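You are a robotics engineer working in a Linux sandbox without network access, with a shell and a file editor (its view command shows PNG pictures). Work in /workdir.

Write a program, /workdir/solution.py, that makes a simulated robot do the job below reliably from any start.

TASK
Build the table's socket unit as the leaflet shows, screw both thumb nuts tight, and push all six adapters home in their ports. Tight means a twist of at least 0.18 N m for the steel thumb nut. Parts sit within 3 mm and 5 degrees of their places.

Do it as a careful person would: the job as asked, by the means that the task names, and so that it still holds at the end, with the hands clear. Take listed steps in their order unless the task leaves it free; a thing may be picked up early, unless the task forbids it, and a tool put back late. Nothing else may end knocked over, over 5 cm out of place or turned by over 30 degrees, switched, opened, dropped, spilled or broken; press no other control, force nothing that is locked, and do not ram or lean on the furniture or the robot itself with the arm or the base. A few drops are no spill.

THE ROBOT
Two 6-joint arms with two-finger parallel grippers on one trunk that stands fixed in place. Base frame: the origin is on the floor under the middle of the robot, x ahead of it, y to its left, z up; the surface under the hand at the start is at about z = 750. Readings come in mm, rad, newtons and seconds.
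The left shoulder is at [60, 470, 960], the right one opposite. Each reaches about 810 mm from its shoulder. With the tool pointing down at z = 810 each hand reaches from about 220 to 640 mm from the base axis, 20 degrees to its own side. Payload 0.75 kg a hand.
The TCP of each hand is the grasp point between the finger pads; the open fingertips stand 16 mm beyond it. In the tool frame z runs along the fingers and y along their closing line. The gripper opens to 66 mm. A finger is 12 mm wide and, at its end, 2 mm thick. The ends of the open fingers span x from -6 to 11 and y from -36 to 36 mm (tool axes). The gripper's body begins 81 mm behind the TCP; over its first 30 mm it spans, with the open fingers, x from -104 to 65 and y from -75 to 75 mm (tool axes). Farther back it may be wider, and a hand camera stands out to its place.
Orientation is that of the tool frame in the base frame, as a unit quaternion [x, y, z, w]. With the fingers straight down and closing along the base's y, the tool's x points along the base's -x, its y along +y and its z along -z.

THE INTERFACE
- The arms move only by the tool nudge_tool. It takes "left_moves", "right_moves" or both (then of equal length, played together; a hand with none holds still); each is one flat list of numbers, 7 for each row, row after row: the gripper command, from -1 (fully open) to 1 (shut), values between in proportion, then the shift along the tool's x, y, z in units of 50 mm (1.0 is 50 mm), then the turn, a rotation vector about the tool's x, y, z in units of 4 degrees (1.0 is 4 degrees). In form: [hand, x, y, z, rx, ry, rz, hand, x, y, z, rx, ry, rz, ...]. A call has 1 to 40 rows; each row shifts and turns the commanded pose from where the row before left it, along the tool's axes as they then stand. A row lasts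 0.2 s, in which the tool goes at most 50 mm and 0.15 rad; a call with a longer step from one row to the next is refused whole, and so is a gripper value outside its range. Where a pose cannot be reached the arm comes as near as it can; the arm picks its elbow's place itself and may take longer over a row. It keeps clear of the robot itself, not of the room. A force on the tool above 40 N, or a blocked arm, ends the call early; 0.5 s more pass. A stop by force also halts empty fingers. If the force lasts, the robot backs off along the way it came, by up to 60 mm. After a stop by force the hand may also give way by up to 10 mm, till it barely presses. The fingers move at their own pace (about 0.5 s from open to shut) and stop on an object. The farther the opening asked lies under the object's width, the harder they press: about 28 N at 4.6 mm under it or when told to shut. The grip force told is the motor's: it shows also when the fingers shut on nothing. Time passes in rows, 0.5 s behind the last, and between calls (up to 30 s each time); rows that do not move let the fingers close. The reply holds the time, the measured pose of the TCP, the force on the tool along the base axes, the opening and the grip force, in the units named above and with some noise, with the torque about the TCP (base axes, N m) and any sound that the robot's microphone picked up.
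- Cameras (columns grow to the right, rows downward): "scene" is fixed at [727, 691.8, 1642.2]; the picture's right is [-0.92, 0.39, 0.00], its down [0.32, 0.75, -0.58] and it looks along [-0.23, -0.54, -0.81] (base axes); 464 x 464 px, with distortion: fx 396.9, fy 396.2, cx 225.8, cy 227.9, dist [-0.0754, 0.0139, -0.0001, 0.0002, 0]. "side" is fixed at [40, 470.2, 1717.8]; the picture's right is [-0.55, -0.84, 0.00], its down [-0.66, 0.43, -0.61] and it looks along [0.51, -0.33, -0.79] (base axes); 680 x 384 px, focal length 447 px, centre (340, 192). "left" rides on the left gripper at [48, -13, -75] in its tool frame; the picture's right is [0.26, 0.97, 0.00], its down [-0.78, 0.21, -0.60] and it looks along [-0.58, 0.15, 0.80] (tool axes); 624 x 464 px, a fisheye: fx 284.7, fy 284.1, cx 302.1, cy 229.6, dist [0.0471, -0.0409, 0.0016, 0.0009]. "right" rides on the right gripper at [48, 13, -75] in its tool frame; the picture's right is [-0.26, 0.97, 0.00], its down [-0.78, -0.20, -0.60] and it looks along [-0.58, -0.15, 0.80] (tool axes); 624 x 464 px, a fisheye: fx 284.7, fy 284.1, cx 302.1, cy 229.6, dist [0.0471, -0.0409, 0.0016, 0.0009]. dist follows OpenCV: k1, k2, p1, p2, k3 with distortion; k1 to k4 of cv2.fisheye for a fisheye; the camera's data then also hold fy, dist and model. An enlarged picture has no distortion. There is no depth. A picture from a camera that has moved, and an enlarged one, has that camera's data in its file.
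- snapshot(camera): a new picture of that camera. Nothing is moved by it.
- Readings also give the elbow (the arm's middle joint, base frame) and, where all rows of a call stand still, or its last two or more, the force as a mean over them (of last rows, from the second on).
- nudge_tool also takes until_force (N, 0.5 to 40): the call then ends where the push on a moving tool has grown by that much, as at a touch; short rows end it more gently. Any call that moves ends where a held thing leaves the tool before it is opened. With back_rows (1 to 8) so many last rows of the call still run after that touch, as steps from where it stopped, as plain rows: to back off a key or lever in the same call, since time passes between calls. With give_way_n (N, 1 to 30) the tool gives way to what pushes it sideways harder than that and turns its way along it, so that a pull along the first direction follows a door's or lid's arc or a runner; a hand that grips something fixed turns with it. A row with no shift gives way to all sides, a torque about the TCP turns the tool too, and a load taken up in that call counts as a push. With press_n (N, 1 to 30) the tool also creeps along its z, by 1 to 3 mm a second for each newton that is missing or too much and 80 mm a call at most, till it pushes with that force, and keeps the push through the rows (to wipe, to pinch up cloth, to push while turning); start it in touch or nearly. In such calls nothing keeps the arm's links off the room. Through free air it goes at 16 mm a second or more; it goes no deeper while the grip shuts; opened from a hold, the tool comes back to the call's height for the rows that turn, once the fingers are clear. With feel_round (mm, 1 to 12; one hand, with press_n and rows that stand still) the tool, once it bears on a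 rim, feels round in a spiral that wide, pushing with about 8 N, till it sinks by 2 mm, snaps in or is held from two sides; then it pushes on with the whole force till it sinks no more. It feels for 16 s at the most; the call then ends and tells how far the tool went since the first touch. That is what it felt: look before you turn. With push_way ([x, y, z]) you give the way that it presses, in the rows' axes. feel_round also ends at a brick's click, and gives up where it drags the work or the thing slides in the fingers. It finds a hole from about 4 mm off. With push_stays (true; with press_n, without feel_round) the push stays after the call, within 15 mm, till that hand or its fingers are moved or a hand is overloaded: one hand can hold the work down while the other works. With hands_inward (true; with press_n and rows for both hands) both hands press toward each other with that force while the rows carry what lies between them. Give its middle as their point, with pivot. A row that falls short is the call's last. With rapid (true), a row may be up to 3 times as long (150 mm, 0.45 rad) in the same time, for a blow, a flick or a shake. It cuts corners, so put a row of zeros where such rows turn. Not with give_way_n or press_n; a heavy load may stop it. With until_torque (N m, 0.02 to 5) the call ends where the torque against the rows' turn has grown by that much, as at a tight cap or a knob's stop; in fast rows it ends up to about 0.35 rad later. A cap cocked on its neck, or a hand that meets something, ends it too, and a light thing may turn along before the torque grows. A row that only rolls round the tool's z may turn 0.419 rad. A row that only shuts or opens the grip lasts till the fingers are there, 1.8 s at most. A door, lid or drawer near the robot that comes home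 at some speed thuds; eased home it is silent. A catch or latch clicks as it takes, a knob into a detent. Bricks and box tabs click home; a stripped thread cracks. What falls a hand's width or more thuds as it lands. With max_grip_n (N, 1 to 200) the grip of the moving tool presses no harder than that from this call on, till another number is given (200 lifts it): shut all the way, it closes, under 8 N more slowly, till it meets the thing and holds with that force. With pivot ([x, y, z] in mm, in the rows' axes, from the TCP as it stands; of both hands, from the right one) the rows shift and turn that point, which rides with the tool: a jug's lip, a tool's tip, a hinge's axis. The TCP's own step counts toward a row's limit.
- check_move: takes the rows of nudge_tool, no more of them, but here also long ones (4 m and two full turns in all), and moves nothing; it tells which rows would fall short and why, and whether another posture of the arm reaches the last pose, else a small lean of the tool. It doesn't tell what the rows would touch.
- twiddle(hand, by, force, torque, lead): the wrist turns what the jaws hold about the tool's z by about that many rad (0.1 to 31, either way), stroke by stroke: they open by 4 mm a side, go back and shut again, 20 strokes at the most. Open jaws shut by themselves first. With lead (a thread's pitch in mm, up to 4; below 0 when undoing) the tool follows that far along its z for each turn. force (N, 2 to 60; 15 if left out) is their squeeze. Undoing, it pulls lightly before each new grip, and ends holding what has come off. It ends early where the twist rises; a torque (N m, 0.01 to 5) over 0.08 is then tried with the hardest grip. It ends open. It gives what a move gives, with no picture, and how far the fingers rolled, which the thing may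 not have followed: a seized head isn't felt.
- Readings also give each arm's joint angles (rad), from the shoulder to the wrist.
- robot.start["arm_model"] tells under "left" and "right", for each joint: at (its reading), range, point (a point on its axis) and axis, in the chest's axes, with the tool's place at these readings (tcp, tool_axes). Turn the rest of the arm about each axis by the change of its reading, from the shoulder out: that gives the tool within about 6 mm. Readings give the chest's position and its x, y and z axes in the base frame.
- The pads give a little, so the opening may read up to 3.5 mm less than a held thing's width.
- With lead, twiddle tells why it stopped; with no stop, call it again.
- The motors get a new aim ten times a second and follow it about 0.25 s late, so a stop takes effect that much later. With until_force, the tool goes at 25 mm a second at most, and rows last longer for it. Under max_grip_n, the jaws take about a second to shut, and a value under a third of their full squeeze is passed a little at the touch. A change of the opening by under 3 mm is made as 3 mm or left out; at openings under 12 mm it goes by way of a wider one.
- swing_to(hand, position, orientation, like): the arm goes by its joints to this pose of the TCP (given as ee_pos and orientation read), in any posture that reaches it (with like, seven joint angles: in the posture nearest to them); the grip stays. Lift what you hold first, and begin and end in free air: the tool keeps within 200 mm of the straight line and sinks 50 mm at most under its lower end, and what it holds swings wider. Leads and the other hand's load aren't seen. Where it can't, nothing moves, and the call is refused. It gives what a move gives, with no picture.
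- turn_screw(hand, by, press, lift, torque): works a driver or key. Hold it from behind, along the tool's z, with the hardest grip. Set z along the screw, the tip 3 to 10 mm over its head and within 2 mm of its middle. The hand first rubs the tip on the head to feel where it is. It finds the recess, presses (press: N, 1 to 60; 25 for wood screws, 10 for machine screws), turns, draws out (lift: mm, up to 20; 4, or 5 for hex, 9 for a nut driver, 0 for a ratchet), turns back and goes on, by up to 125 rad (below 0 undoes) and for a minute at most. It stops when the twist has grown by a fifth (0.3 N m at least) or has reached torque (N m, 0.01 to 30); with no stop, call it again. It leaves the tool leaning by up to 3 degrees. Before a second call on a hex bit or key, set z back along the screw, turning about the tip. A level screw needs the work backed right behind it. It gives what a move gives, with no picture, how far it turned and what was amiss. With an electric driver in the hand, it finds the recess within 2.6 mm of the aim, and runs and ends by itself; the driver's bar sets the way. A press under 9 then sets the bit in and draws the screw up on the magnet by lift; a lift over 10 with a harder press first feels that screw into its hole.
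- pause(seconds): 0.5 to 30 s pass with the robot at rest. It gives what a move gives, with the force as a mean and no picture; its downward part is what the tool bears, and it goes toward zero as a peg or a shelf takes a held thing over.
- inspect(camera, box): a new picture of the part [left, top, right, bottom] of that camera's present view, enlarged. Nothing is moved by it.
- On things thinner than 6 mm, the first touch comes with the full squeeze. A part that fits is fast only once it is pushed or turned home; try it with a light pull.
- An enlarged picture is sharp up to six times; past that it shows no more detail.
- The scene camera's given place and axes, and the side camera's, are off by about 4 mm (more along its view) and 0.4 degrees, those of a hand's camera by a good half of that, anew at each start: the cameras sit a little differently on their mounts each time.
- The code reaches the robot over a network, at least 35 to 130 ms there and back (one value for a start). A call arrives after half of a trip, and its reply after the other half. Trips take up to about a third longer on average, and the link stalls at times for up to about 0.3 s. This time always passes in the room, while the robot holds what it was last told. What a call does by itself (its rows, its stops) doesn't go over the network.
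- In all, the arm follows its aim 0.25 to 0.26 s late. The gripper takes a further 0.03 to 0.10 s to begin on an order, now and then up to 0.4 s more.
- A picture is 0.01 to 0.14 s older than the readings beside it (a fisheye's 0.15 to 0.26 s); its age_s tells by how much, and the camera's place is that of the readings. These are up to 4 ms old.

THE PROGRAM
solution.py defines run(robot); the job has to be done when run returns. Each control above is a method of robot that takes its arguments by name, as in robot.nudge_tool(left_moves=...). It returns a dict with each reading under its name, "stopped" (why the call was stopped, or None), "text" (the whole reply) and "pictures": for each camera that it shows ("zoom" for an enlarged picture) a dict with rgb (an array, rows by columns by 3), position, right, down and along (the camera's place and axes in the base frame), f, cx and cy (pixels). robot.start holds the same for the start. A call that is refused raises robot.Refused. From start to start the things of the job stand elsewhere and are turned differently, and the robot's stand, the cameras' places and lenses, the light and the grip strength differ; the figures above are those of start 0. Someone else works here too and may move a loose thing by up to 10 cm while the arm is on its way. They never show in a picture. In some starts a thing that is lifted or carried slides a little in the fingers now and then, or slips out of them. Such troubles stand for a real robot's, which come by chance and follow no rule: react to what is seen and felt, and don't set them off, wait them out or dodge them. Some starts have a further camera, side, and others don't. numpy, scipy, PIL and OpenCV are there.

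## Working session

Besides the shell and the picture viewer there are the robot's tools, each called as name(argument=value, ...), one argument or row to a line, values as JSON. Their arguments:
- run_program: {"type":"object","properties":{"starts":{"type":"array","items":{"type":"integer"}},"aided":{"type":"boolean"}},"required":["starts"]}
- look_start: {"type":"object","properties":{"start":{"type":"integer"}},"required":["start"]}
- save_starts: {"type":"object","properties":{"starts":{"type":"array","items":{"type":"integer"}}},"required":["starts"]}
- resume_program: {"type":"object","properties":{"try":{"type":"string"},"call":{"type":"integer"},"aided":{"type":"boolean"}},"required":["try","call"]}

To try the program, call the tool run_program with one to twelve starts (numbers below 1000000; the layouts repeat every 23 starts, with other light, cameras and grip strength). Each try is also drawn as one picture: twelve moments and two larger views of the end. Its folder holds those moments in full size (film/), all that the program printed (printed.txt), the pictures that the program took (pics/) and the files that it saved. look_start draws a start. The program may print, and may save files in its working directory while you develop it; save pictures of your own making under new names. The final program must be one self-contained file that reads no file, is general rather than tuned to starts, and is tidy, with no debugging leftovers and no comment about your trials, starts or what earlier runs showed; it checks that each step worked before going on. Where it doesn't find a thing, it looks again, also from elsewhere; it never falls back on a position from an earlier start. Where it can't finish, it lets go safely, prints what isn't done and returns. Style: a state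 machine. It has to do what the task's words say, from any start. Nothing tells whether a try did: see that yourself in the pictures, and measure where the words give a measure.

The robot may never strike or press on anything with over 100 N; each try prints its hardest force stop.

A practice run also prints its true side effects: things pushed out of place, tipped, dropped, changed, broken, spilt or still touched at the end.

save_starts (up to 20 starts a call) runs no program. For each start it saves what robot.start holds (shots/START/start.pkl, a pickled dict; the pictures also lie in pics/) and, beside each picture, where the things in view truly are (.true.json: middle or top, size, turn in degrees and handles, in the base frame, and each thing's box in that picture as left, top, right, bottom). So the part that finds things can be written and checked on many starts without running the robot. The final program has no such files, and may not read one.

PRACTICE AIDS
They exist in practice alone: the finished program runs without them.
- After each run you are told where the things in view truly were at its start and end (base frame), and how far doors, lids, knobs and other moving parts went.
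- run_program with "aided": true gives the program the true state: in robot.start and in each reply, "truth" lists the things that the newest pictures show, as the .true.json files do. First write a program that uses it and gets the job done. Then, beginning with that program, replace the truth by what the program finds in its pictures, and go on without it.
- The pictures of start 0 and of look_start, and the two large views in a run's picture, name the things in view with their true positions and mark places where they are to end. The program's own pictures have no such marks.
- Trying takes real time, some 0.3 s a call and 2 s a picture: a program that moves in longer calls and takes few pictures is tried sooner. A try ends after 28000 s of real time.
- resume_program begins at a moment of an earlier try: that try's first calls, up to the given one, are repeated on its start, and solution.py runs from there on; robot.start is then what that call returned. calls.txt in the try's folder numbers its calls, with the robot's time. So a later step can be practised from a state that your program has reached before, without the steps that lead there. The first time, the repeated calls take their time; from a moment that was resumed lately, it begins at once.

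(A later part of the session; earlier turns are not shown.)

```bash
cd /workdir; cat src/50_room.py src/55_things.py src/60_plan.py
```

```text
# ---------------------------------------------------------------- keeping clear of things

def grid(low, high, step):
    axes = [np.linspace(a, b, int(np.ceil(abs(b - a) / step)) + 1) for a, b in zip(low, high)]
    return np.array(list(itertools.product(*axes)))


def balls_filling(low, high, radius):
    """Rows (x, y, z, radius) of balls that line a box from inside."""
    low, high = np.add(low, 0.8 * radius), np.subtract(high, 0.8 * radius)
    points = grid(low, np.maximum(low, high), 1.3 * radius)
    points = points[(np.isclose(points, low) | np.isclose(points, np.maximum(low, high))).any(1)]
    return np.c_[points, np.full(len(points), radius)]


def finger_balls():
    """One finger, its y counted outward from half the opening."""
    levels = [16, -39, -50, -60, -81]
    outline = np.array([(-5.5, 6.5, 0, 2.5), (-20, 19, 3, 20), (-24, 28, 5.5, 23), (-25, 29, 6, 23), (-19, 19, 7, 23)])
    balls = []
    for z in (15, 12, 9, 6, 2, -2, -7, -12, -18, -25, -33, -42, -52, -63, -74):
        x0, x1, y0, y1 = (np.interp(-z, -np.array(levels), column) for column in outline.T)
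        radius = (y1 - y0) / 2
        for x in np.linspace(x0 + radius, x1 - radius, int(np.ceil((x1 - x0) / max(1.5 * radius, 3.5)))):
            balls.append((x, (y0 + y1) / 2, z, radius))
    return np.array(balls)


FINGER_BALLS = finger_balls()
BODY_BALLS = np.concatenate([
    balls_filling((-28, -75, -105), (28, 75, -81), 10), balls_filling((43, -26, -98), (66, 26, -69), 8),
    balls_filling((-116, -32, -138), (-62, 32, -83), 12), balls_filling((-70, -30, -150), (50, 30, -95), 20),
    balls_filling((-45, -50, -235), (45, 50, -105), 28)])


def hand_balls(opening):
    finger = FINGER_BALLS + (0, opening / 2, 0, 0)
    return np.concatenate([finger, finger * (1, -1, 1, 1), BODY_BALLS])


def box_balls(pose, low, high, radius=3.0):
    balls = balls_filling(low, high, min(radius, 0.5 * np.subtract(high, low).min()))
    return np.c_[apply(pose, balls[:, :3]), balls[:, 3]]


class Obstacles:
    """Boxes, each given as (pose, low corner, high corner), and the table top."""

    def __init__(self, boxes, table=True):
        self.table = table
        self.halves = [np.subtract(high, low) / 2 for _, low, high in boxes]
        self.inward = [inverse(pose @ shift(*np.add(low, high) / 2)) for pose, low, high in boxes]

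    def gaps(self, poses, balls, enough=30.0):
        """For each pose, the least gap between the balls that ride with it and any obstacle, up to enough."""
        poses = np.reshape(poses, (-1, 4, 4))
        points = balls[:, :3] @ poses[:, :3, :3].transpose(0, 2, 1) + poses[:, None, :3, 3]
        radii = np.broadcast_to(balls[:, 3], points.shape[:2])
        lowest = points[..., 2] - radii
        gaps = np.minimum(lowest.min(1) - TABLE_Z, enough) if self.table else np.full(len(poses), enough)
        owner = np.broadcast_to(np.arange(len(poses))[:, None], radii.shape).ravel()
        points, radii, lowest = points.reshape(-1, 3), radii.ravel(), lowest.ravel()
        for inward, half in zip(self.inward, self.halves):
            top = inverse(inward)[2, 3] + np.abs(inward[:3, 2]) @ half
            near = np.nonzero(lowest < top + enough)[0]
            beyond = np.abs(apply(inward, points[near])) - half
            close = beyond.max(1) < enough + radii[near]
            beyond, near = beyond[close], near[close]
            distance = np.linalg.norm(np.maximum(beyond, 0), axis=1) + np.minimum(beyond.max(1), 0)
            np.minimum.at(gaps, owner[near], distance - radii[near])
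        return gaps


def route(arm, start, goal, obstacles, balls, margin=14.0):
    """Joint angles to pass through from start to goal, keeping the balls clear of the obstacles; or None."""
    end_gaps = obstacles.gaps([arm.pose_at(start), arm.pose_at(goal)], balls)

    def clear(a, b):
        count = int(np.abs(b - a) @ (30, 30, 25, 10, 12, 8)) + 3
        poses = np.array([arm.pose_at(a + (b - a) * part) for part in np.linspace(0, 1, count)])
        need = np.full(count, margin)
        for end, gap in zip((start, goal), end_gaps):
            away = np.linalg.norm(poses[:, :3, 3] - arm.pose_at(end)[:3, 3], axis=1)
            need = np.minimum(need, gap - 1 + 0.1 * away)
        return (obstacles.gaps(poses, balls) >= need).all()

    def raised(joints, amount):
        return np.maximum(joints - amount * np.array([0, 1.0, -0.35, 0, -0.5, 0]), JOINT_LOW)

    def drawn_in(joints):
        return np.r_[joints[0], 0.0, 1.55, 0.0, 1.45, joints[5]]

    ways = [[]]
    for amount in (0.1, 0.2, 0.35):
        ways += [[raised((start + goal) / 2, amount)], [raised(start, amount), raised(goal, amount)]]
    for amount in (0.1, 0.25):
        ways.append([raised(start, amount), drawn_in(start), drawn_in(goal), raised(goal, amount)])
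    for way in ways:
        stops = [start, *way, goal]
        if all(clear(a, b) for a, b in zip(stops, stops[1:])):
            return stops
    return None


VIEW_TURNS = np.array([hand_pointing(rad(yaw), rad(tilt)) @ turn(X, rad(lean))
                       for yaw in range(0, 360, 15) for tilt in range(-55, 46, 10) for lean in (-20, 0, 20)])


def viewpoints(arm, target, distance, upward=0.15):
    """Tool poses within reach from which the camera has the target a little above its middle."""
    cameras = VIEW_TURNS @ arm.mount
    ways = unit(cameras[:, :3, 2] - upward * cameras[:, :3, 1])
    cameras[:, :3, 3] = target - distance * ways
    poses = cameras @ inverse(arm.mount)
    keep = arm.room_left(poses) > 0.05
    return poses[keep], ways[keep]


def effort(start, joints):
    """About how many seconds it takes to go from the joint angles start to others."""
    return np.linalg.norm((joints - start) * (2.6, 2.4, 1.9, 1.4, 1.4, 1.4), axis=-1)


def first_clear(poses, costs, obstacles, balls, margin):
    """The number of the cheapest pose that keeps the margin, or None."""
    order = np.argsort(costs)
    order = order[np.isfinite(costs[order])]
    for first in range(0, len(order), 12):
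        batch = order[first:first + 12]
        good = batch[obstacles.gaps(poses[batch], balls, margin + 1) >= margin]
        if len(good):
            return good[0]
    return None
# ---------------------------------------------------------------- the parts, and ways to hold them

PAD = 10.0
QUARTER_TURN, HALF_TURN = turn(Z, np.pi / 2), turn(Z, np.pi)
UPRIGHT, ON_FRONT, ON_BACK = np.eye(4), turn(X, np.pi / 2), turn(X, -np.pi / 2)
ON_LEFT, ON_RIGHT, UPSIDE_DOWN = turn(Y, np.pi / 2), turn(Y, -np.pi / 2), turn(X, np.pi)
Grasp = namedtuple("Grasp", "pose width cost")
Grasp.__doc__ = "The tool's pose in a part's axes, the width between the fingers, and how poor a hold it is."


def pinch(point, yaw, tilt):
    """The tool with its pads on a point of a part."""
    return shift(*point) @ hand_pointing(rad(yaw), rad(tilt)) @ shift(z=-PAD)


def module_grasps(colour):
    """By the body; or, where room or reach is short, by the near end of the head."""
    grasps = []
    for yaw, tilt in itertools.product((0, 90, 180, 270), range(-180, 180, 5)):
        lengthwise, cost = yaw % 180 == 0, (min(abs(tilt), 65) / 45) ** 2
        width, length = (MODULE_DEPTH, MODULE_WIDTH[colour])[::1 if lengthwise else -1]
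        grasps.append(Grasp(pinch((0, 0, 25.5), yaw, tilt), width, cost))
        if 30 <= abs(tilt) <= 65:
            near = -np.sign(tilt) * (length / 2 - 11.5) * apply(turn(Z, rad(yaw)), X)
            head = HEAD_DEPTH if lengthwise else width - 4
            grasps.append(Grasp(pinch(near + (0, 0, 33 + 6 * np.cos(rad(tilt)) + 4 * np.sin(rad(abs(tilt)))), yaw, tilt), head, cost + 2))
    return grasps


def plug_grasps(colour):
    """Those from which the hand's camera sees the plug end on cost more."""
    width, depth, height, _ = PLUGS[colour]
    grasps = []
    for yaw, tilt, part in itertools.product((0, 90, 180, 270), range(-130, 131, 5), (0.5, 0.72)):
        thin, pose = yaw % 180 == 0, pinch((0, 0, part * height), yaw, tilt)
        end_on = np.exp(-((tilt + 30) / 25) ** 2)
        cost = (min(abs(tilt), 65) / 55) ** 2 + 0.3 * (part > 0.6) + 0.2 * (not thin) + 1.2 * end_on
        if abs(tilt) <= 65 or not thin:
            grasps.append(Grasp(pose, depth if thin else width, cost))
        if not thin and part == 0.5 and abs(tilt) >= 30 and depth < 20:
            grasps.append(Grasp(shift(y=(depth / 2 - 10) * np.sign(pose[1, 2])) @ pose, width, cost + 1))
    if colour in CHARGERS:
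        for face, yaw, tilt in itertools.product((ON_FRONT, ON_BACK), (0, 180), range(-50, 51, 5)):
            pose = shift(z=height / 2) @ inverse(face) @ pinch((0, 0, 7.5), yaw, tilt)
            grasps.append(Grasp(pose, height, 3 + (tilt / 45) ** 2))
    return grasps


def nut_grasps():
    tilts = [0] + [side * tilt for tilt in (15, 30, 40, 48, 55, 90, 130) for side in (-1, 1)]
    return [Grasp(pinch((0, 0, 11), yaw, tilt), 2 * NUT_RADIUS, (min(abs(tilt), 60) / 40) ** 2)
            for yaw, tilt in itertools.product(range(0, 360, 15), tilts)]


def hood_grasps():
    """Across both sides, or by one rim with a finger in a window."""
    rim, grasps = HOOD_Y - HOOD_RIM / 2, []
    for yaw, tilt in itertools.product((0, 180), range(-55, 56, 5)):
        grasps.append(Grasp(pinch((0, 0, 12), yaw, tilt), 2 * HOOD_Y, (tilt / 45) ** 2))
        for x, y in itertools.product((-22, -16, 16), (-rim, rim)):
            grasps.append(Grasp(pinch((x, y, 15), yaw, tilt), HOOD_RIM, 2 + (tilt / 45) ** 2 + (x / 20) ** 2))
    return grasps


class Thing:
    """Something on the table, made of boxes. Its pose is None till it is found."""

    def __init__(self, shape, more_boxes=()):
        self.shape = shape
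        self.boxes = shape.boxes + [np.array(box, float) for box in more_boxes]
        self.corners = np.concatenate([box_corners(low, high) for low, high in self.boxes])
        self.middle = (shape.boxes[0][0] + shape.boxes[-1][1]) / 2
        self.radius = np.linalg.norm(self.corners - self.middle, axis=1).max()
        self.pose = None

    @property
    def centre(self):
        return apply(self.pose, self.middle)

    def placed_boxes(self):
        return [(self.pose, low, high) for low, high in self.boxes]

    def solids(self):
        return [planes_in(self.pose, planes) for planes in self.shape.solids]


class Tray(Thing):
    """A tray with slots, given by the colours of the parts that belong in them."""

    def __init__(self, kind, blocks, pins, slots):
        shape = Shape(4.0)
        for low, high in blocks:
            shape.block(low, high, foot=False)
        super().__init__(shape.done(), [((x - 2.5, y - 2.5, 0), (x + 2.5, y + 2.5, 20)) for x, y in pins])
        self.kind, self.slots = kind, slots

    def place_under(self, parts):
        """Takes the pose that puts most of the parts in their slots, if two or more are.

        A plug that was taken to stand crosswise in its slot is set right."""
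        parts = [part for part in parts if part.kind == self.kind and part.colour in self.slots and part.pose[2, 2] > 0.9]
        slots = np.array([(*self.slots[part.colour], 0) for part in parts], float)
        places = np.array([(*part.pose[:2, 3], TABLE_Z) for part in parts])
        best = 1.0
        for i, j in itertools.combinations(range(len(parts)), 2):
            yaw = heading(places[j] - places[i]) - heading(slots[j] - slots[i])
            pose = shift(*(places[i] + places[j]) / 2) @ turn(Z, yaw) @ shift(*-(slots[i] + slots[j]) / 2)
            lined_up = np.array([abs(part.pose[:3, 0] @ pose[:3, 0]) > np.cos(rad(7)) for part in parts])
            score = (lined_up * np.maximum(0, 1 - (np.linalg.norm(apply(pose, slots) - places, axis=1) / 8) ** 2)).sum()
            if score > best:
                best, self.pose = score, pose
        for part, slot in zip(parts, slots):
            if self.pose is not None and self.kind == "plug" and norm((part.pose[:3, 3] - apply(self.pose, slot))[:2]) < 6:
                if abs(part.pose[:3, 0] @ self.pose[:3, 0]) < 0.3:
                    part.pose = part.pose @ QUARTER_TURN


PLUG_TRAY_TOP = 24.5


def all_trays():
    return [Tray("module", [((-45, -37, 0), (135, 213, 10))], [],
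                 {"white": (0, 0), "green": (95, 0), "yellow": (-5, 90), "red": (90, 90), "blue": (-15, 180),
                  "orange": (40, 180), "black": (95, 180)}),
            Tray("plug", [((-45, -112, 0), (135, -35, 8)), ((-45, -35, 0), (135, 135, PLUG_TRAY_TOP))], [(0, -80), (85, -80)],
                 {"blue": (0, 0), "orange": (0, 55), "green": (90, 55), "yellow": (90, 105)})]


class Part(Thing):
    """A thing to be built in. Its seats are given in the housing's axes; so is its pose once it sits in one."""

    def __init__(self, kind, colour, shape, grasps, seats):
        tips = []
        if kind == "plug":
            width, depth, _, tip = PLUGS[colour]
            tips = [((-0.35 * width, -0.2 * depth, -tip), (0.35 * width, 0.2 * depth, 0))]
        super().__init__(shape, tips)
        self.kind, self.colour, self.grasps, self.seats = kind, colour, grasps, seats
        self.name = f"{colour} {kind}"
        self.tone = "steel" if kind == "nut" else colour
        self.seated_shape = hood_shape(windows={}) if kind == "hood" else shape
        self.pieces = hood_pieces() if kind == "hood" else [] if kind == "nut" else shape.boxes
        self.balls = np.concatenate([box_balls(np.eye(4), low, high, 7.0 if kind == "hood" else 4.0)
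                                     for low, high in self.boxes])
        self.in_housing = self.last_seen = None
        self.sure = self.fast = self.done = self.dropped = False
        self.failed_grasps = []

    def lose(self, point):
        self.pose, self.in_housing, self.last_seen = None, None, point
        self.done = self.dropped = False

    def leans(self):
        """Whether it rests on none of its faces."""
        return self.kind != "nut" and np.abs(self.pose[2, :3]).max() < np.cos(rad(7))

    def resting(self, face, x, y, yaw, level=TABLE_Z):
        """The part's pose as it lies on one of its faces with its middle over a point."""
        pose = turn(Z, yaw) @ face @ shift(*-self.middle)
        return moved(pose, (x, y, level - apply(pose, self.corners)[:, 2].min()))

    def ways_of_lying(self):
        """Poses over the room's origin: the usual ones, those that lean on something, and those after a fall."""
        def turns(faces, span, level=TABLE_Z):
            return [self.resting(face, 0, 0, rad(yaw), level) for face in faces
                    for yaw in np.arange(0, span, min(12, 550 / self.radius))]

        if self.kind == "hood":
            return turns([UPRIGHT], 360), [], []
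        if self.kind == "nut":
            return turns([UPRIGHT], 1) + turns([ON_FRONT], 360), [], turns([UPSIDE_DOWN], 1)
        if self.kind == "module":
            return turns([UPRIGHT], 180), [], turns([ON_FRONT, ON_LEFT], 360) + turns([UPSIDE_DOWN], 180)
        flat, fallen = turns([ON_FRONT], 360), turns([ON_LEFT], 360) + turns([UPSIDE_DOWN], 180)
        standing = turns([UPRIGHT], 180, TABLE_Z + PLUG_TRAY_TOP - PLUGS[self.colour].tip)
        leans = [X * angle for angle in (-28, -12, 12, 28)] + [Y * angle for angle in (-60, -36, -14, 14, 36, 60)]
        leaning = turns([frame(rot(rad(lean))) @ ON_FRONT for lean in leans], 360)
        return (flat + standing, leaning, fallen) if self.colour in CHARGERS else (standing, [], flat + fallen)

    def turned(self, pose, axis, angle):
        """The pose turned about the part's middle, round an axis of the room."""
        middle = apply(pose, self.middle)
        return shift(*middle) @ turn(axis, angle) @ shift(*-middle) @ pose


def all_parts():
    """The parts in the leaflet's order."""
    def either_way(x, z):
        return [shift(x, 0, z), shift(x, 0, z) @ HALF_TURN]

    def any_way(x, z):
        return [shift(x, 0, z) @ turn(Z, rad(yaw)) for yaw in range(0, 360, 30)]

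    return ([Part("module", colour, module_shape(colour), module_grasps(colour), either_way(x, BAY_FLOOR))
             for colour, x in BAYS.items()]
            + [Part("hood", "grey", hood_shape(), hood_grasps(), [shift(z=ROOF_TOP - HOOD_TOP)])]
            + [Part("nut", place, nut_shape(), nut_grasps(), any_way(x, ROOF_TOP))
               for place, x in (("right", STUD_X), ("left", -STUD_X))]
            + [Part("plug", colour, plug_shape(colour), plug_grasps(colour), either_way(BAYS[colour], BAY_FLOOR + MODULE_TOP))
               for colour in PLUGS])
# ---------------------------------------------------------------- planning how a part gets to its place

HOVER, LIFT = 50.0, 45.0
Step = namedtuple("Step", "part arm grasp source goal last")
Step.__doc__ = """One carry of a part: the arm and its grasp, the part's pose once the fingers have shut on it,
its pose afterwards, and whether that is the last of its chain."""


def ways_in_and_out(tools):
    """For each tool pose: itself, backed off along the fingers, and lifted."""
    backed = [tools @ shift(z=-distance) for distance in (0, 12, 28, HOVER)]
    lifted = [shift(z=height) @ tools for height in (15, LIFT)]
    return np.stack(backed + lifted, 1)


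def finger_room(obstacles, own, tool, width, leaving=False):
    """The best play for each finger beside a part, and the gap that the hand then has on its way.

    A hand that is only leaving the part needs less play."""
    bonus = 3.0 * leaving
    poses = ways_in_and_out(tool[None])[0]
    lifted = obstacles.gaps(poses[4:], hand_balls(width), 12).min()
    best = (-np.inf, 0.0)
    for play in (11.0, 7.0, 4.0, 1.5):
        if min(play + bonus, lifted) > best[0]:
            balls = hand_balls(min(width + 2 * play, FULL_OPENING))
            near = min(play, own.gaps(poses[:3], balls, 12).min()) + bonus
            best = max(best, (min(obstacles.gaps(poses[:4], balls, 12).min(), near, lifted), play))
    return best[1], best[0]


def own_obstacle(part, pose):
    return Obstacles([(pose, low, high) for low, high in part.pieces], table=False)


class Stance:
    """What each grasp costs an arm on a part in one pose. Gaps are worked out when they are asked for."""

    def __init__(self, arm, grasps, pose, obstacles, own, seated=False, extra=0.0):
        self.arm, self.grasps, self.pose, self.obstacles, self.own, self.seated = arm, grasps, pose, obstacles, own, seated
        self.tools = pose @ np.array([grasp.pose for grasp in grasps])
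        slope = np.degrees(np.arccos(np.clip(-self.tools[:, 2, 2], -1, 1)))
        room = np.full(len(grasps), -1.0)
        room[slope < 66] = arm.room_left(ways_in_and_out(self.tools[slope < 66])).min(1)
        self.costs = np.where(room > 0, extra + 1.5 * np.exp(-np.abs(room) / 0.1) + (slope / 60) ** 4, np.inf)
        self.checked = ~np.isfinite(self.costs)

    def check(self, index):
        """Adds the cost of a tight gap; tells whether that had been done before."""
        if self.checked[index]:
            return True
        _, gap = finger_room(self.obstacles, self.own, self.tools[index], self.grasps[index].width, self.seated)
        gap += 1.5 * self.seated
        self.costs[index] += 6 * np.exp(-gap / 1.5) if gap > 0.6 else np.inf
        self.checked[index] = True
        return False


def still_possible(arm, grasp, pose, obstacles, own, seated=False):
    """Whether a planned grasp can be kept on a part in this pose; it may use up the plan's margins."""
    tool = pose @ grasp.pose
    return (arm.room_left(ways_in_and_out(tool[None])).min() > -0.012
            and finger_room(obstacles, own, tool, grasp.width, seated)[1] > -0.5 - 2.0 * seated)


def distrust(part, grasp):
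    """The cost of being like grasps that have failed on this part."""
    return sum(3 * np.exp(-(angle_between(grasp.pose[:3, 2], failed.pose[:3, 2]) / rad(15)) ** 2)
               for failed in part.failed_grasps
               if failed.width == grasp.width and norm(grasp.pose[:3, 3] - failed.pose[:3, 3]) < 15)


def twisted_poses(part):
    """Poses into which shutting fingers can turn a part, each with its cost."""
    if part.kind == "nut":
        return [(part.pose, 0.0)]
    if part.kind == "hood":
        rims = [shift(0, side * (HOOD_Y - HOOD_RIM / 2), HOOD_TOP - 3) for side in (-1, 1)]
        return [(part.pose, 0.0)] + [
            (part.pose @ rim @ turn(X, -np.sign(rim[1, 3]) * rad(angle)) @ inverse(rim), (angle / 20) ** 2)
            for rim in rims for angle in (10, 18, 25, 32)]
    return [(part.turned(part.pose, Z, rad(angle)), (angle / 11) ** 2) for angle in (0, -7, 7, -14, 14, -21, 21)]


def plan_carries(part, arms, goals, spots, obstacles, held=None, most=3):
    """The cheapest chain of carries from where the part lies to one of the goals, by way of the spots.

    If the part is in a hand already, held is that arm with its grasp."""
    grasps = part.grasps + ([held[1]] if held else [])
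    own = np.array([grasp.cost for grasp in grasps])

    def place(pose, true_pose, **options):
        return [Stance(arm, grasps, pose, obstacles, own_obstacle(part, true_pose), **options) for arm in arms]

    def table(places):
        return np.array([[stance.costs for stance in stances] for stances in places], np.float32).reshape(len(places), -1)

    if held:
        starts = [place(np.eye(4), np.eye(4))]
        for stance in starts[0]:
            stance.costs[:], stance.checked[:] = np.inf, True
        starts[0][arms.index(held[0])].costs[-1] = 0
    else:
        doubts = np.array([distrust(part, grasp) for grasp in grasps])
        starts = [place(pose, part.pose, extra=cost + doubts) for pose, cost in twisted_poses(part)]
    ends = [place(goal, goal, seated=True) for goal in goals]
    stops, best = [], (np.inf, None)
    for count in range(1, most + 1):
        if best[0] < 4.0 * count + 2.0 or (count > 1 and not spots):
            break
        if count == 2:
            stops = [place(spot, spot) for spot in spots]
        layers = [starts] + [stops] * (count - 1) + [ends]
        while True:
            total, trail = np.zeros(len(starts)), []
            for k in range(count):
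                picked = total[:, None] + table(layers[k])
                weights = np.tile(own, len(arms)) * (1.0 if k == count - 1 else 0.3) + 4.0
                sums = picked.min(0) + weights + table(layers[k + 1])
                total = sums.min(1)
                trail.append((sums.argmin(1), picked.argmin(0)))
            if not total.min() < best[0]:
                break
            index, steps, sure = int(total.argmin()), [], True
            for k in reversed(range(count)):
                choice = trail[k][0][index]
                side, number = divmod(int(choice), len(grasps))
                target = layers[k + 1][index][side]
                index = trail[k][1][choice]
                source = layers[k][index][side]
                sure &= source.check(number) & target.check(number)
                steps.insert(0, Step(part, arms[side], grasps[number], source.pose, target.pose, k == count - 1))
            if sure:
                best = (total.min(), steps)
                break
    return best[1]
```

```bash
cd /workdir; cat src/70_bench.py src/75_lookout.py
```

```text
# ---------------------------------------------------------------- what stands on the table, and moving among it

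PARKED = np.array([0.2, -0.3, 1.75, 0.0, 1.5, 0.3])
HOUSING_BOXES = [((-162.4, -44.8, 0), (162.4, 44.8, 3.5)), ((-153.5, -26.2, 0), (153.5, 26.2, RIM))] + [
    ((x - half, -half, 0), (x + half, half, top))
    for x in (-STUD_X, STUD_X) for half, top in ((6.5, COLLAR_TOP), (3.0, STUD_TOP))]
HOUSING_CORNERS = box_corners((-162, -45, 0), (162, 45, RIM))
TRUNK = (np.eye(4), (-300, -330, TABLE_Z), (125, 330, 1300))
UNSURVEYED = (np.eye(4), (340, -600, TABLE_Z), (900, 600, TABLE_Z + 80))
LOW_THINGS = (np.eye(4), (200, -600, TABLE_Z), (900, 600, TABLE_Z + 38))
BACK_OF_TABLE = (np.eye(4), (660, -330, TABLE_Z), (900, 330, TABLE_Z + 350))
LEAFLET_BOXES = [(shift(y=150) @ turn(X, -rad(15)), (-195, 0, 0), (195, 20, 340)), (np.eye(4), (-195, 150, 0), (195, 345, 5))]


class Trouble(Exception):
    """A step didn't work out and has to be thought over. Its weight tells how much patience it uses up."""

    def __init__(self, text, weight=1):
        super().__init__(text)
        self.weight = weight


class Bench:
    """Knows where things are, and takes the hands and cameras to them."""

    def __init__(self, robot):
        self.rig = Rig(robot)
        self.arms, self.calibration = self.rig.arms, self.rig.calibration
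        self.parts, self.trays = all_parts(), all_trays()
        self.housing_shape = housing_shape()
        self.fixtures = [BACK_OF_TABLE]
        self.surveyed = False

    @property
    def housing(self):
        return self.calibration.housing

    def part(self, colour, kind):
        return next(part for part in self.parts if (part.colour, part.kind) == (colour, kind))

    def lying(self, *skip):
        held = [arm.load for arm in self.arms]
        return [part for part in self.parts if part.pose is not None and part not in skip and part not in held]

    def fixed_boxes(self):
        return self.fixtures + [TRUNK] + [(self.housing, *box) for box in HOUSING_BOXES if self.housing is not None]

    def known(self, *skip):
        return self.lying(*skip) + [tray for tray in self.trays if tray.pose is not None and tray not in skip]

    def obstacles(self, *skip, more=()):
        boxes = [box for thing in self.known(*skip) for box in thing.placed_boxes()]
        return Obstacles([*self.fixed_boxes(), *boxes, *more] + [UNSURVEYED] * (not self.surveyed))

    def solids(self, *skip):
        """What can hide a part from a camera."""
        return box_solids(self.fixed_boxes(), -0.4) + [planes for thing in self.known(*skip) for planes in thing.solids()]

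    @staticmethod
    def hold(arm):
        """The pose of the held part in the tool's axes."""
        return arm.mount @ arm.load_in_view

    def balls(self, arm):
        balls = hand_balls(arm.opening)
        if arm.load is not None:
            own = arm.load.balls
            balls = np.r_[balls, np.c_[apply(self.hold(arm), own[:, :3]), own[:, 3]]]
        return balls

    def travel(self, arm, goal, rest=1):
        """Takes a hand to a pose, or to joint angles, once the other hand is out of the way."""
        for other in self.arms:
            if other is not arm and np.abs(other.joints - PARKED).max() > 0.2:
                self.swing(other, PARKED, 0)
        self.swing(arm, arm.joints_for(goal) if goal.shape == (4, 4) else goal, rest)

    def swing(self, arm, joints, rest):
        """Goes high over the table where it can. A hand that is hemmed in rises first."""
        if np.isnan(joints).any():
            raise Blocked("a pose is out of reach")
        for _ in range(3):
            for obstacles in (self.obstacles(more=[LOW_THINGS]), self.obstacles()):
                stops = route(arm, arm.joints, joints, obstacles, self.balls(arm))
                if stops is not None:
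                    self.rig.follow(arm, [q for a, b in zip(stops, stops[1:]) for q in self.rig.sweep(arm, a, b)], rest)
                    return
            self.rig.glide(arm, moved(arm.tool, (0, 0, 30)), 15)
        raise Blocked("no clear way was found")

    def spots(self, part, aside=False):
        """Poses in which a part can be laid down on the bare table, to be taken anew or to be out of the way."""
        obstacles, hood = self.obstacles(part), part.kind == "hood"
        places = np.array([shift(x, y, TABLE_Z + 8) for x in range(270, 421, 25) for y in range(-300, 301, 25)])
        reach = balls_filling((-45, -175, -8), (45, 175, 8), 8) if hood else np.array([(0, 0, 0, part.radius + 12)])
        obstacles.table = False
        gaps = obstacles.gaps(places, reach, 30)
        wishes = [(330, 90), (330, -90)] if hood else [(310, 0), (310, 90), (310, -90), (310, 220), (310, -220)]
        if aside:
            wishes = [(300, 300), (300, -300)]
        costs = [np.linalg.norm(places[:, :2, 3] - wish, axis=1) - 4 * gaps + 1e4 * (gaps < 0) for wish in wishes]
        points = {tuple(places[cost.argmin(), :2, 3]) for cost in costs if cost.min() < 5e3}
        faces = [ON_FRONT, ON_BACK] if part.kind == "plug" else [UPRIGHT]
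        if part.kind == "module" and part.pose is not None and part.pose[2, 2] < -0.5:
            faces += [ON_LEFT, ON_RIGHT]
        yaws = (-90, 90) if hood else (0,) if part.kind == "nut" else range(0, 360, 30)
        return [part.resting(face, x, y, rad(yaw)) for face in faces for x, y in sorted(points) for yaw in yaws]

    def neighbours(self, part, pose, reach):
        """The loose parts that lie within reach of a part in this pose, the nearest first."""
        own = Obstacles([(pose, low, high) for low, high in part.boxes], table=False)
        gaps = {other: own.gaps(other.pose, other.balls, reach)[0] for other in self.lying(part) if other.in_housing is None}
        return sorted((other for other in gaps if gaps[other] < reach), key=gaps.get)

    def fit_housing(self, picture, solids=(), least=0.6):
        """Where the housing lies as this picture sees it; the calibration learns from that."""
        solids = [*solids, *(planes for part in self.lying() for planes in part.solids())]
        fit = fit_shape(picture, self.housing_shape, self.housing, picture.housing_doubt, solids)
        if fit.support < 0.88:
            afresh = self.fit_by_labels(picture, solids)
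            if afresh.support > max(fit.support + 0.08, 0.8):
                fit = afresh
                if self.surveyed:
                    self.housing_may_have_slid(10.0, 30.0)
        if fit.support < least or fit.count < 40:
            return None
        seen = inverse(picture.pose) @ fit.pose
        self.learn_housing(picture, fit)
        return picture.pose @ seen

    def fit_by_labels(self, picture, solids):
        fits = [fit_shape(picture, self.housing_shape, guess, spread(guess, (5, 5, 4), (8, 8, 25)), solids)
                for guess in label_rows(picture, TABLE_Z)]
        return max([NO_FIT] + [fit for fit in fits if fit.count > 150], key=lambda fit: fit.support)

    def housing_may_have_slid(self, degrees, mm):
        self.calibration.restart(self.housing, degrees, mm)

    def learn_housing(self, picture, fit):
        self.calibration.add(picture, fit)
        for part in self.parts:
            if part.in_housing is not None:
                part.pose = self.housing @ part.in_housing

    def fit_part(self, picture, part, poses, reach, degrees=(1.0, 1.0, 4.0), depth=3.0, most=3, fine=False):
        """The best fit of a part that lies within reach of one of the poses, which share their middle."""
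        solids, middle = self.solids(part), apply(poses[0], part.middle)
        view = Overhead(picture, middle, 1.6 * part.radius + reach, part.radius / (80 if fine else 36), solids)
        fits = [NO_FIT._replace(pose=poses[0])]
        for _, pose in view.search(part.shape, poses, reach, most):
            middle = apply(pose, part.middle)
            ray = np.r_[0, 0, 0, depth * unit(middle - picture.pose[:3, 3])]
            doubt = spread(shift(*middle), degrees, 0.03 * part.radius) + np.outer(ray, ray)
            fits.append(fit_shape(picture, part.shape, pose, doubt, solids, tries=16))
        return max(fits, key=lambda fit: fit.support)

    def look_again(self, arm, part):
        """Fits a part near where it was, from where the hand is. Tells whether it is there."""
        angles, good, least = ((0, -2, 2), 0.82, 0.72) if part.kind == "hood" else ((0, -10, 10), 0.65, 0.5)
        poses, best = [part.turned(part.pose, Z, rad(angle)) for angle in angles], NO_FIT
        for reach in (14, 35):
            corners = part.middle + (1 + reach / part.radius) * (part.corners - part.middle)
            fit = self.fit_part(self.rig.picture(arm, apply(part.pose, corners)), part, poses, reach)
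            if fit.support > best.support + 0.08 and (reach < 20 or fit.support > good):
                best = fit
            if best.support > good:
                break
        if best.support > least:
            part.pose = best.pose
        return best.support > least

    def fit_load(self, picture, others=()):
        """Fits the held part: at first as if it had hardly moved in the fingers, at last as if it had slid or swung.

        A fit that strays from the hold as it was taken has to be the better by a handicap."""
        arm, part, solids = picture.arm, picture.arm.load, self.solids()
        pads, latest = picture.pose @ inverse(arm.mount) @ shift(z=PAD), picture.pose @ arm.load_in_view
        taken = [picture.pose @ guess for guess in (arm.first_in_view, *others)]
        ribs_show = part.kind == "hood" and latest[2, 3] > TABLE_Z + 35
        near = [latest] * (arm.load_in_view is not arm.first_in_view) + [latest @ shift(x=mm) for mm in (-6, -3, 3, 6) if ribs_show]
        ways = [way - (way @ pads[:3, 1]) * pads[:3, 1] for way in (-Z, pads[:3, 2])]
        slid = [moved(pads @ turn(Y, rad(angle)) @ inverse(pads) @ latest, step) for angle in (0, -15, 15, -30, 30)
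                for step in (0 * Z, *(mm * way for way in ways for mm in (6, 13)))]
        tight, loose = spread(pads, (0.7, 2.0, 0.7), (1.5, 0.8, 1.5)), spread(pads, (3.0, 12.0, 3.0), (4.0, 1.0, 4.0))
        caution = 0.08 if part.kind == "plug" and part.colour not in CHARGERS else 0.01
        score, best, strayed = -1.0, NO_FIT, False
        for guesses, doubt, handicap, enough in ((taken, tight, 0.0, 1.0), (near, tight, caution, 0.72),
                                                 ([latest], loose, caution + 0.1, 0.62), (slid, loose / 3, caution + 0.2, 0.0)):
            for guess in guesses:
                fit = fit_shape(picture, part.shape, guess, doubt, solids, widest=90)
                if fit.support - handicap > score and fit.count >= 0.6 * best.count:
                    score, best, strayed = fit.support - handicap, fit, guess is not taken[0] and guess is not latest or doubt is not tight
            if score > enough:
                break
        if best.support > 0.45:
            arm.load_in_view = inverse(picture.pose) @ best.pose
            if strayed:
                arm.first_in_view = arm.load_in_view
        return best

    def load_solids(self, picture):
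        return [planes_in(picture.pose @ picture.arm.load_in_view, planes) for planes in picture.arm.load.shape.solids]
# ---------------------------------------------------------------- finding things

WORK_AREA = (250, -600, TABLE_Z + 20), (830, 600, TABLE_Z + 20)
LABEL_PLACES = [(490, 0), (490, 110), (490, -110), (570, 0), (410, 0)]


def tone_map(rgb, tone):
    """From 0 to 1: how well colours suit a part."""
    hue, depth = hue_and_depth(rgb)
    if tone in HUES:
        return likeness(hue, depth, tone)
    value, plain = rgb.mean(-1), np.clip((0.3 - depth) / 0.1, 0, 1)
    if tone == "white":
        return plain * np.clip((value - 1.08) / 0.15, 0, 1)
    return plain if tone == "steel" else np.clip((0.62 - value) / 0.15, 0, 1)


def local_mean(values, weights, sigma):
    blurred = [cv2.GaussianBlur(image.astype(np.float32), (0, 0), sigma) for image in (values * weights, weights)]
    return blurred[0] / (blurred[1] + 0.05)


def promising_spots(view, part, free, most):
    """The free points of a view from above that look most like the part, with table round them."""
    size, value = min(0.25 * part.radius, 16) / view.step, view.rgb.mean(2)
    plain = tone_map(view.rgb, "steel")
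    table = local_mean(plain * (value > 0.45), free, 25 / view.step)
    if part.kind == "nut":
        tone = 3.5 * np.sqrt(np.abs(cv2.cornerMinEigenVal(np.minimum(value, 1.5), 7))) * local_mean(plain, free, 2 * size) ** 3
        score = local_mean(tone, free, size)
    else:
        tone = tone_map(view.rgb, part.tone)
        score = local_mean(tone, free, size) - local_mean(tone, free, 0.75 * part.radius / view.step)
    whole = cv2.erode(view.seen.astype(np.uint8), np.ones((13, 13), np.uint8))
    score *= whole * np.clip((table - 0.15) / 0.25, 0, 1)
    points, weights, score, spots = view.points[free], tone[free] ** 2, score[free], []
    while len(spots) < most and score.max(initial=0) > 0.28:
        peak = spot = points[score.argmax()]
        for _ in range(5):
            close = np.linalg.norm(points - spot, axis=1) < 1.1 * part.radius
            spot = np.average(points[close], axis=0, weights=weights[close] + 1e-6)
        spots.append(spot)
        score[close | (np.linalg.norm(points - peak, axis=1) < 20)] = 0
    return spots


def body_points(part, pose):
    low, high = part.shape.boxes[0]
    return apply(pose, grid(0.8 * low + 0.2 * high, 0.2 * low + 0.8 * high, 0.2 * part.radius))


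def looks_like(picture, part, pose, solids):
    """Whether the picture has a part's colour where it would be in this pose, but not round it."""
    def colours_at(points):
        colours = picture.colours(picture.pixels(points)[None])[0][picture.shows(points, solids)]
        return colours * (1.2 if part.tone == "white" else 1)

    inside = colours_at(body_points(part, pose))
    outside = colours_at(apply(pose, part.middle) + 1.2 * part.radius * np.c_[WAYS, np.zeros(len(WAYS))])
    if len(inside) == 0 or tone_map(inside, part.tone).mean() < 0.45:
        return False
    if part.tone not in HUES or len(outside) == 0:
        return True
    as_bright = outside.max(1) > 0.65 * np.median(inside.max(1))
    return (tone_map(outside, part.tone) * as_bright).mean() < 0.25


def enough_support(part):
    """The share of its edges that has to be found before a part counts as recognised."""
    return 0.64 if part.tone in HUES else 0.74 if part.kind == "nut" else 0.85


class Lookout(Bench):
    """Finds the housing and the parts with the hands' cameras."""

    def go_to_view(self, arm, poses, costs):
        """Takes a hand to the cheapest of the poses that is clear, and returns its number."""
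        costs = costs + 0.12 * effort(arm.joints, arm.joints_for(poses))
        index = first_clear(poses, costs, self.obstacles(), self.balls(arm), 22)
        if index is None:
            raise Blocked("no viewpoint is clear")
        self.travel(arm, poses[index])
        return index

    def find_housing(self, arm):
        """Looks for the housing's row of labels."""
        for x, y in LABEL_PLACES:
            poses, ways = viewpoints(arm, np.array([x, y * arm.side, TABLE_Z]), 330, 0.45)
            self.go_to_view(arm, poses, 1.2 * ways[:, 2] + 0.36 * np.abs((poses @ arm.mount)[:, 0, 0]))
            picture = self.rig.picture(arm)
            best = self.fit_by_labels(picture, [planes for part in self.lying() for planes in part.solids()])
            if best.support > 0.7:
                if self.housing is None:
                    self.calibration.restart(shift(*best.pose[:2, 3], TABLE_Z) @ turn(Z, heading(best.pose[:3, 0])))
                self.learn_housing(picture, best)
                return
        raise Trouble("the housing wasn't found")

    def calibrate(self, arm):
        """Looks at the housing from the places that tell most about this arm's errors."""
        self.find_housing(arm)
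        sightings, visited = 0, [arm.joints]
        for _ in range(8):
            poses, ways = viewpoints(arm, apply(self.housing, (-50 * arm.side, 0, 15)), 240)
            poses = poses[ways[:, 2] < -0.6]
            joints = arm.joints_for(poses)
            gains = np.array([self.calibration.gain(arm, angles) for angles in joints])
            again = sum(effort(earlier, joints) < 1.0 for earlier in visited)
            self.go_to_view(arm, poses, 5 * again - gains)
            visited.append(arm.joints)
            picture = self.rig.picture(arm, apply(self.housing, HOUSING_CORNERS))
            sightings += self.fit_housing(picture, least=0.84) is not None
            if sightings == 4:
                break
        self.fixtures = [(self.housing @ pose, low, high) for pose, low, high in LEAFLET_BOXES]

    def overviews(self, arm, cells):
        """Tool poses over the table, and how well each shows each of the cells."""
        targets = grid((330, -120 * arm.side, TABLE_Z), (730, 480 * arm.side, TABLE_Z), 140)
        poses = np.concatenate([viewpoints(arm, target, 330, 0.45)[0][::7] for target in targets])
        camera, solids = arm.camera, box_solids(self.fixtures)
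        fingers = [planes_in(inverse(arm.mount), planes) for planes in finger_solids(FULL_OPENING)]
        rims = (cells[:, None] + 30 * np.array([X, -X, Y, -Y])).reshape(-1, 3)
        qualities = []
        for pose in poses @ arm.mount:
            local, rays = apply(inverse(pose), rims), pose[:3, 3] - cells
            seen = camera.inside(camera.project(local), 20) & ~hidden(np.zeros(3), local, fingers)
            seen = seen.reshape(-1, 4).all(1) & ~hidden(pose[:3, 3], cells, solids)
            distance = np.linalg.norm(rays, axis=1)
            qualities.append(seen * np.clip((rays[:, 2] / distance - 0.5) / 0.25, 0, 1) * np.clip((560 - distance) / 160, 0, 1))
        return poses, np.array(qualities)

    def look_for(self, parts, near=None, views=14):
        """Goes from view to view over the table, at first round a point, till the parts are found."""
        cells = grid(*WORK_AREA, 58)
        wish = np.where(cells[:, 0] > 340, 1.0, 0.15)
        if near is not None:
            wish = 0.1 * wish + 4 * np.exp(-((cells - near)[:, :2] ** 2).sum(1) / 120 ** 2)
        options = {arm: self.overviews(arm, cells) for arm in self.arms}
        last = None
        for _ in range(views):
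            if all(part.pose is not None for part in parts):
                break
            arm = max(self.arms, key=lambda arm: (options[arm][1] @ wish).max() * (1.6 if arm is last else 1))
            poses, qualities = options[arm]
            arm.set_grip(FULL_OPENING)
            gains = qualities @ wish
            index = self.go_to_view(arm, poses, -3 * gains / gains.max())
            self.search_view(arm)
            wish, last = wish * (1 - 0.9 * qualities[index]), arm
            qualities[np.linalg.norm(poses[:, :3, 3] - poses[index, :3, 3], axis=1) < 50] *= 0.3

    def search_view(self, arm):
        """Takes a closer look at each spot in view that may be a missing part."""
        picture = self.rig.picture(arm)
        view, tried = Overhead(picture, (540, 0, TABLE_Z + 1), 620, 2.0), []
        for part in sorted(self.missing(), key=lambda part: (part.tone not in HUES, part.kind != "hood", part.kind == "nut")):
            for spot in promising_spots(view, part, self.unexplained(view), 2):
                if part.pose is None and not any(tone == part.tone and norm(spot - other) < 20 for tone, other in tried):
                    tried.append((part.tone, spot))
                    self.identify(arm, spot, [other for other in self.missing() if other.tone == part.tone])

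    def unexplained(self, view):
        """The cells of a view from above that are seen well, and show nothing known."""
        rays = view.points - view.picture.pose[:3, 3]
        near = (np.linalg.norm(rays, axis=2) < 560) & (unit(rays)[..., 2] < -0.5)
        near &= ((view.points > np.subtract(WORK_AREA[0], 50)) & (view.points < np.add(WORK_AREA[1], 40))).all(2)
        boxes = self.fixed_boxes() + [box for part in self.lying() for box in part.placed_boxes()]
        return near & (cv2.erode(view.shown(box_solids(boxes, 2)).astype(np.uint8), np.ones((5, 5), np.uint8)) > 0)

    def missing(self):
        return [part for part in self.parts if part.pose is None and all(arm.load is not part for arm in self.arms)]

    def identify(self, arm, spot, parts):
        """Finds out which of the parts, if any, lies between the camera and a spot of the table."""
        middle = toward(spot, (arm.tool @ arm.mount)[:3, 3], TABLE_Z + 25)
        half = max(1.5 * part.radius + 18 for part in parts)
        part, fit = self.recognise(self.rig.picture(arm, middle + half * np.array([X, -X, Y, -Y])), spot, parts)
        if part is not None:
            part.pose, part.sure = fit.pose, False
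        return part

    def recognise(self, picture, spot, parts):
        """The part that fits best over a spot, with its fit. The likelier ways of lying are tried first."""
        best, solids = (0.0, None, NO_FIT), self.solids()
        for rank in range(3):
            for part in {part.kind: part for part in reversed(parts)}.values():
                poses = [moved(pose, toward(spot, picture.pose[:3, 3], apply(pose, part.middle)[2]) * (1, 1, 0))
                         for pose in part.ways_of_lying()[rank]]
                if poses:
                    fit = self.fit_lying(picture, part, poses, leaning=rank == 1)
                    margin = fit.support - enough_support(part) - (0.0, 0.04, 0.12)[rank]
                    if margin > best[0] and fit.count > 25 and looks_like(picture, part, fit.pose, solids):
                        best = (margin, part, fit)
            if best[1] is not None and (best[2].support > 0.88 or best[1].kind != "plug"):
                break
        _, part, fit = best
        if part is None or picture.shows(body_points(part, fit.pose), solids).mean() < (0.5 if part.kind == "hood" else 0.7):
            return None, NO_FIT
        return part, fit

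    def fit_lying(self, picture, part, poses, leaning):
        reach, degrees = 0.6 * part.radius + 10, (7.0, 7.0, 4.0) if leaning else (0.7, 0.7, 4.0)
        fit = self.fit_part(picture, part, poses, reach, degrees, 4.0, 5)
        if part.kind == "hood" and fit.support > 0.5:
            fit = self.fit_part(picture, part, [fit.pose, fit.pose @ HALF_TURN], reach, degrees, 4.0, fine=True)
        return fit

    def go_near(self, part):
        """Takes the nearer hand to where its camera has a clear and close view of a part."""
        arm = min(self.arms, key=lambda arm: norm(arm.shoulder - part.centre))
        options = [viewpoints(arm, part.centre, distance + 0.7 * part.radius, 0.45) for distance in (170, 220, 280)]
        poses, ways = (np.concatenate(rows) for rows in zip(*options))
        poses, ways = poses[ways[:, 2] < -0.6], ways[ways[:, 2] < -0.6]
        eyes = (poses @ arm.mount)[:, :3, 3]
        costs = np.linalg.norm(eyes - part.centre, axis=1) / 80 + ((ways[:, 2] + 0.88) / 0.15) ** 2
        for point in body_points(part, part.pose)[::7]:
            costs += 0.3 * hidden(point, eyes, self.solids(part))
        arm.set_grip(FULL_OPENING)
        self.go_to_view(arm, poses, costs)
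        return arm

    def in_plain_view(self, arm, part):
        camera = arm.tool @ arm.mount
        ray, corners = part.centre - camera[:3, 3], apply(part.pose, part.middle + 1.3 * (part.corners - part.middle))
        local = apply(inverse(camera), corners)
        fingers = [planes_in(inverse(arm.mount), planes) for planes in finger_solids(arm.opening)]
        return (norm(ray) < 260 + part.radius and unit(ray)[2] < -0.7 and arm.camera.inside(arm.camera.project(local), 20).all()
                and not hidden(np.zeros(3), local, fingers).any()
                and hidden(camera[:3, 3], body_points(part, part.pose), self.solids(part)).mean() < 0.1)

    @staticmethod
    def in_reach_of_view(arm, part):
        return part.kind != "hood" and norm(apply(arm.tool, (0, 0, HOVER)) - part.centre) < 45

    def confirm(self):
        """Recognises each newly found part once more from close by, and forgets it if it isn't there."""
        while doubtful := [part for part in self.lying() if not part.sure]:
            first = max(doubtful, key=lambda part: part.centre[1])
            arm = self.go_near(first)
            for part in doubtful:
                if part is first or self.in_plain_view(arm, part):
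                    spot, part.pose = toward(part.centre, (arm.tool @ arm.mount)[:3, 3], TABLE_Z), None
                    found = self.identify(arm, spot, [other for other in self.missing() if other.tone == part.tone])
                    if found is not None:
                        found.sure = True

    def find(self, parts, near=None):
        for _ in range(3):
            if any(part.pose is None for part in parts):
                self.look_for(parts, near)
                self.confirm()

    def survey(self):
        self.find(self.parts)
        for tray in self.trays:
            tray.place_under(self.lying())
        self.surveyed = True
```

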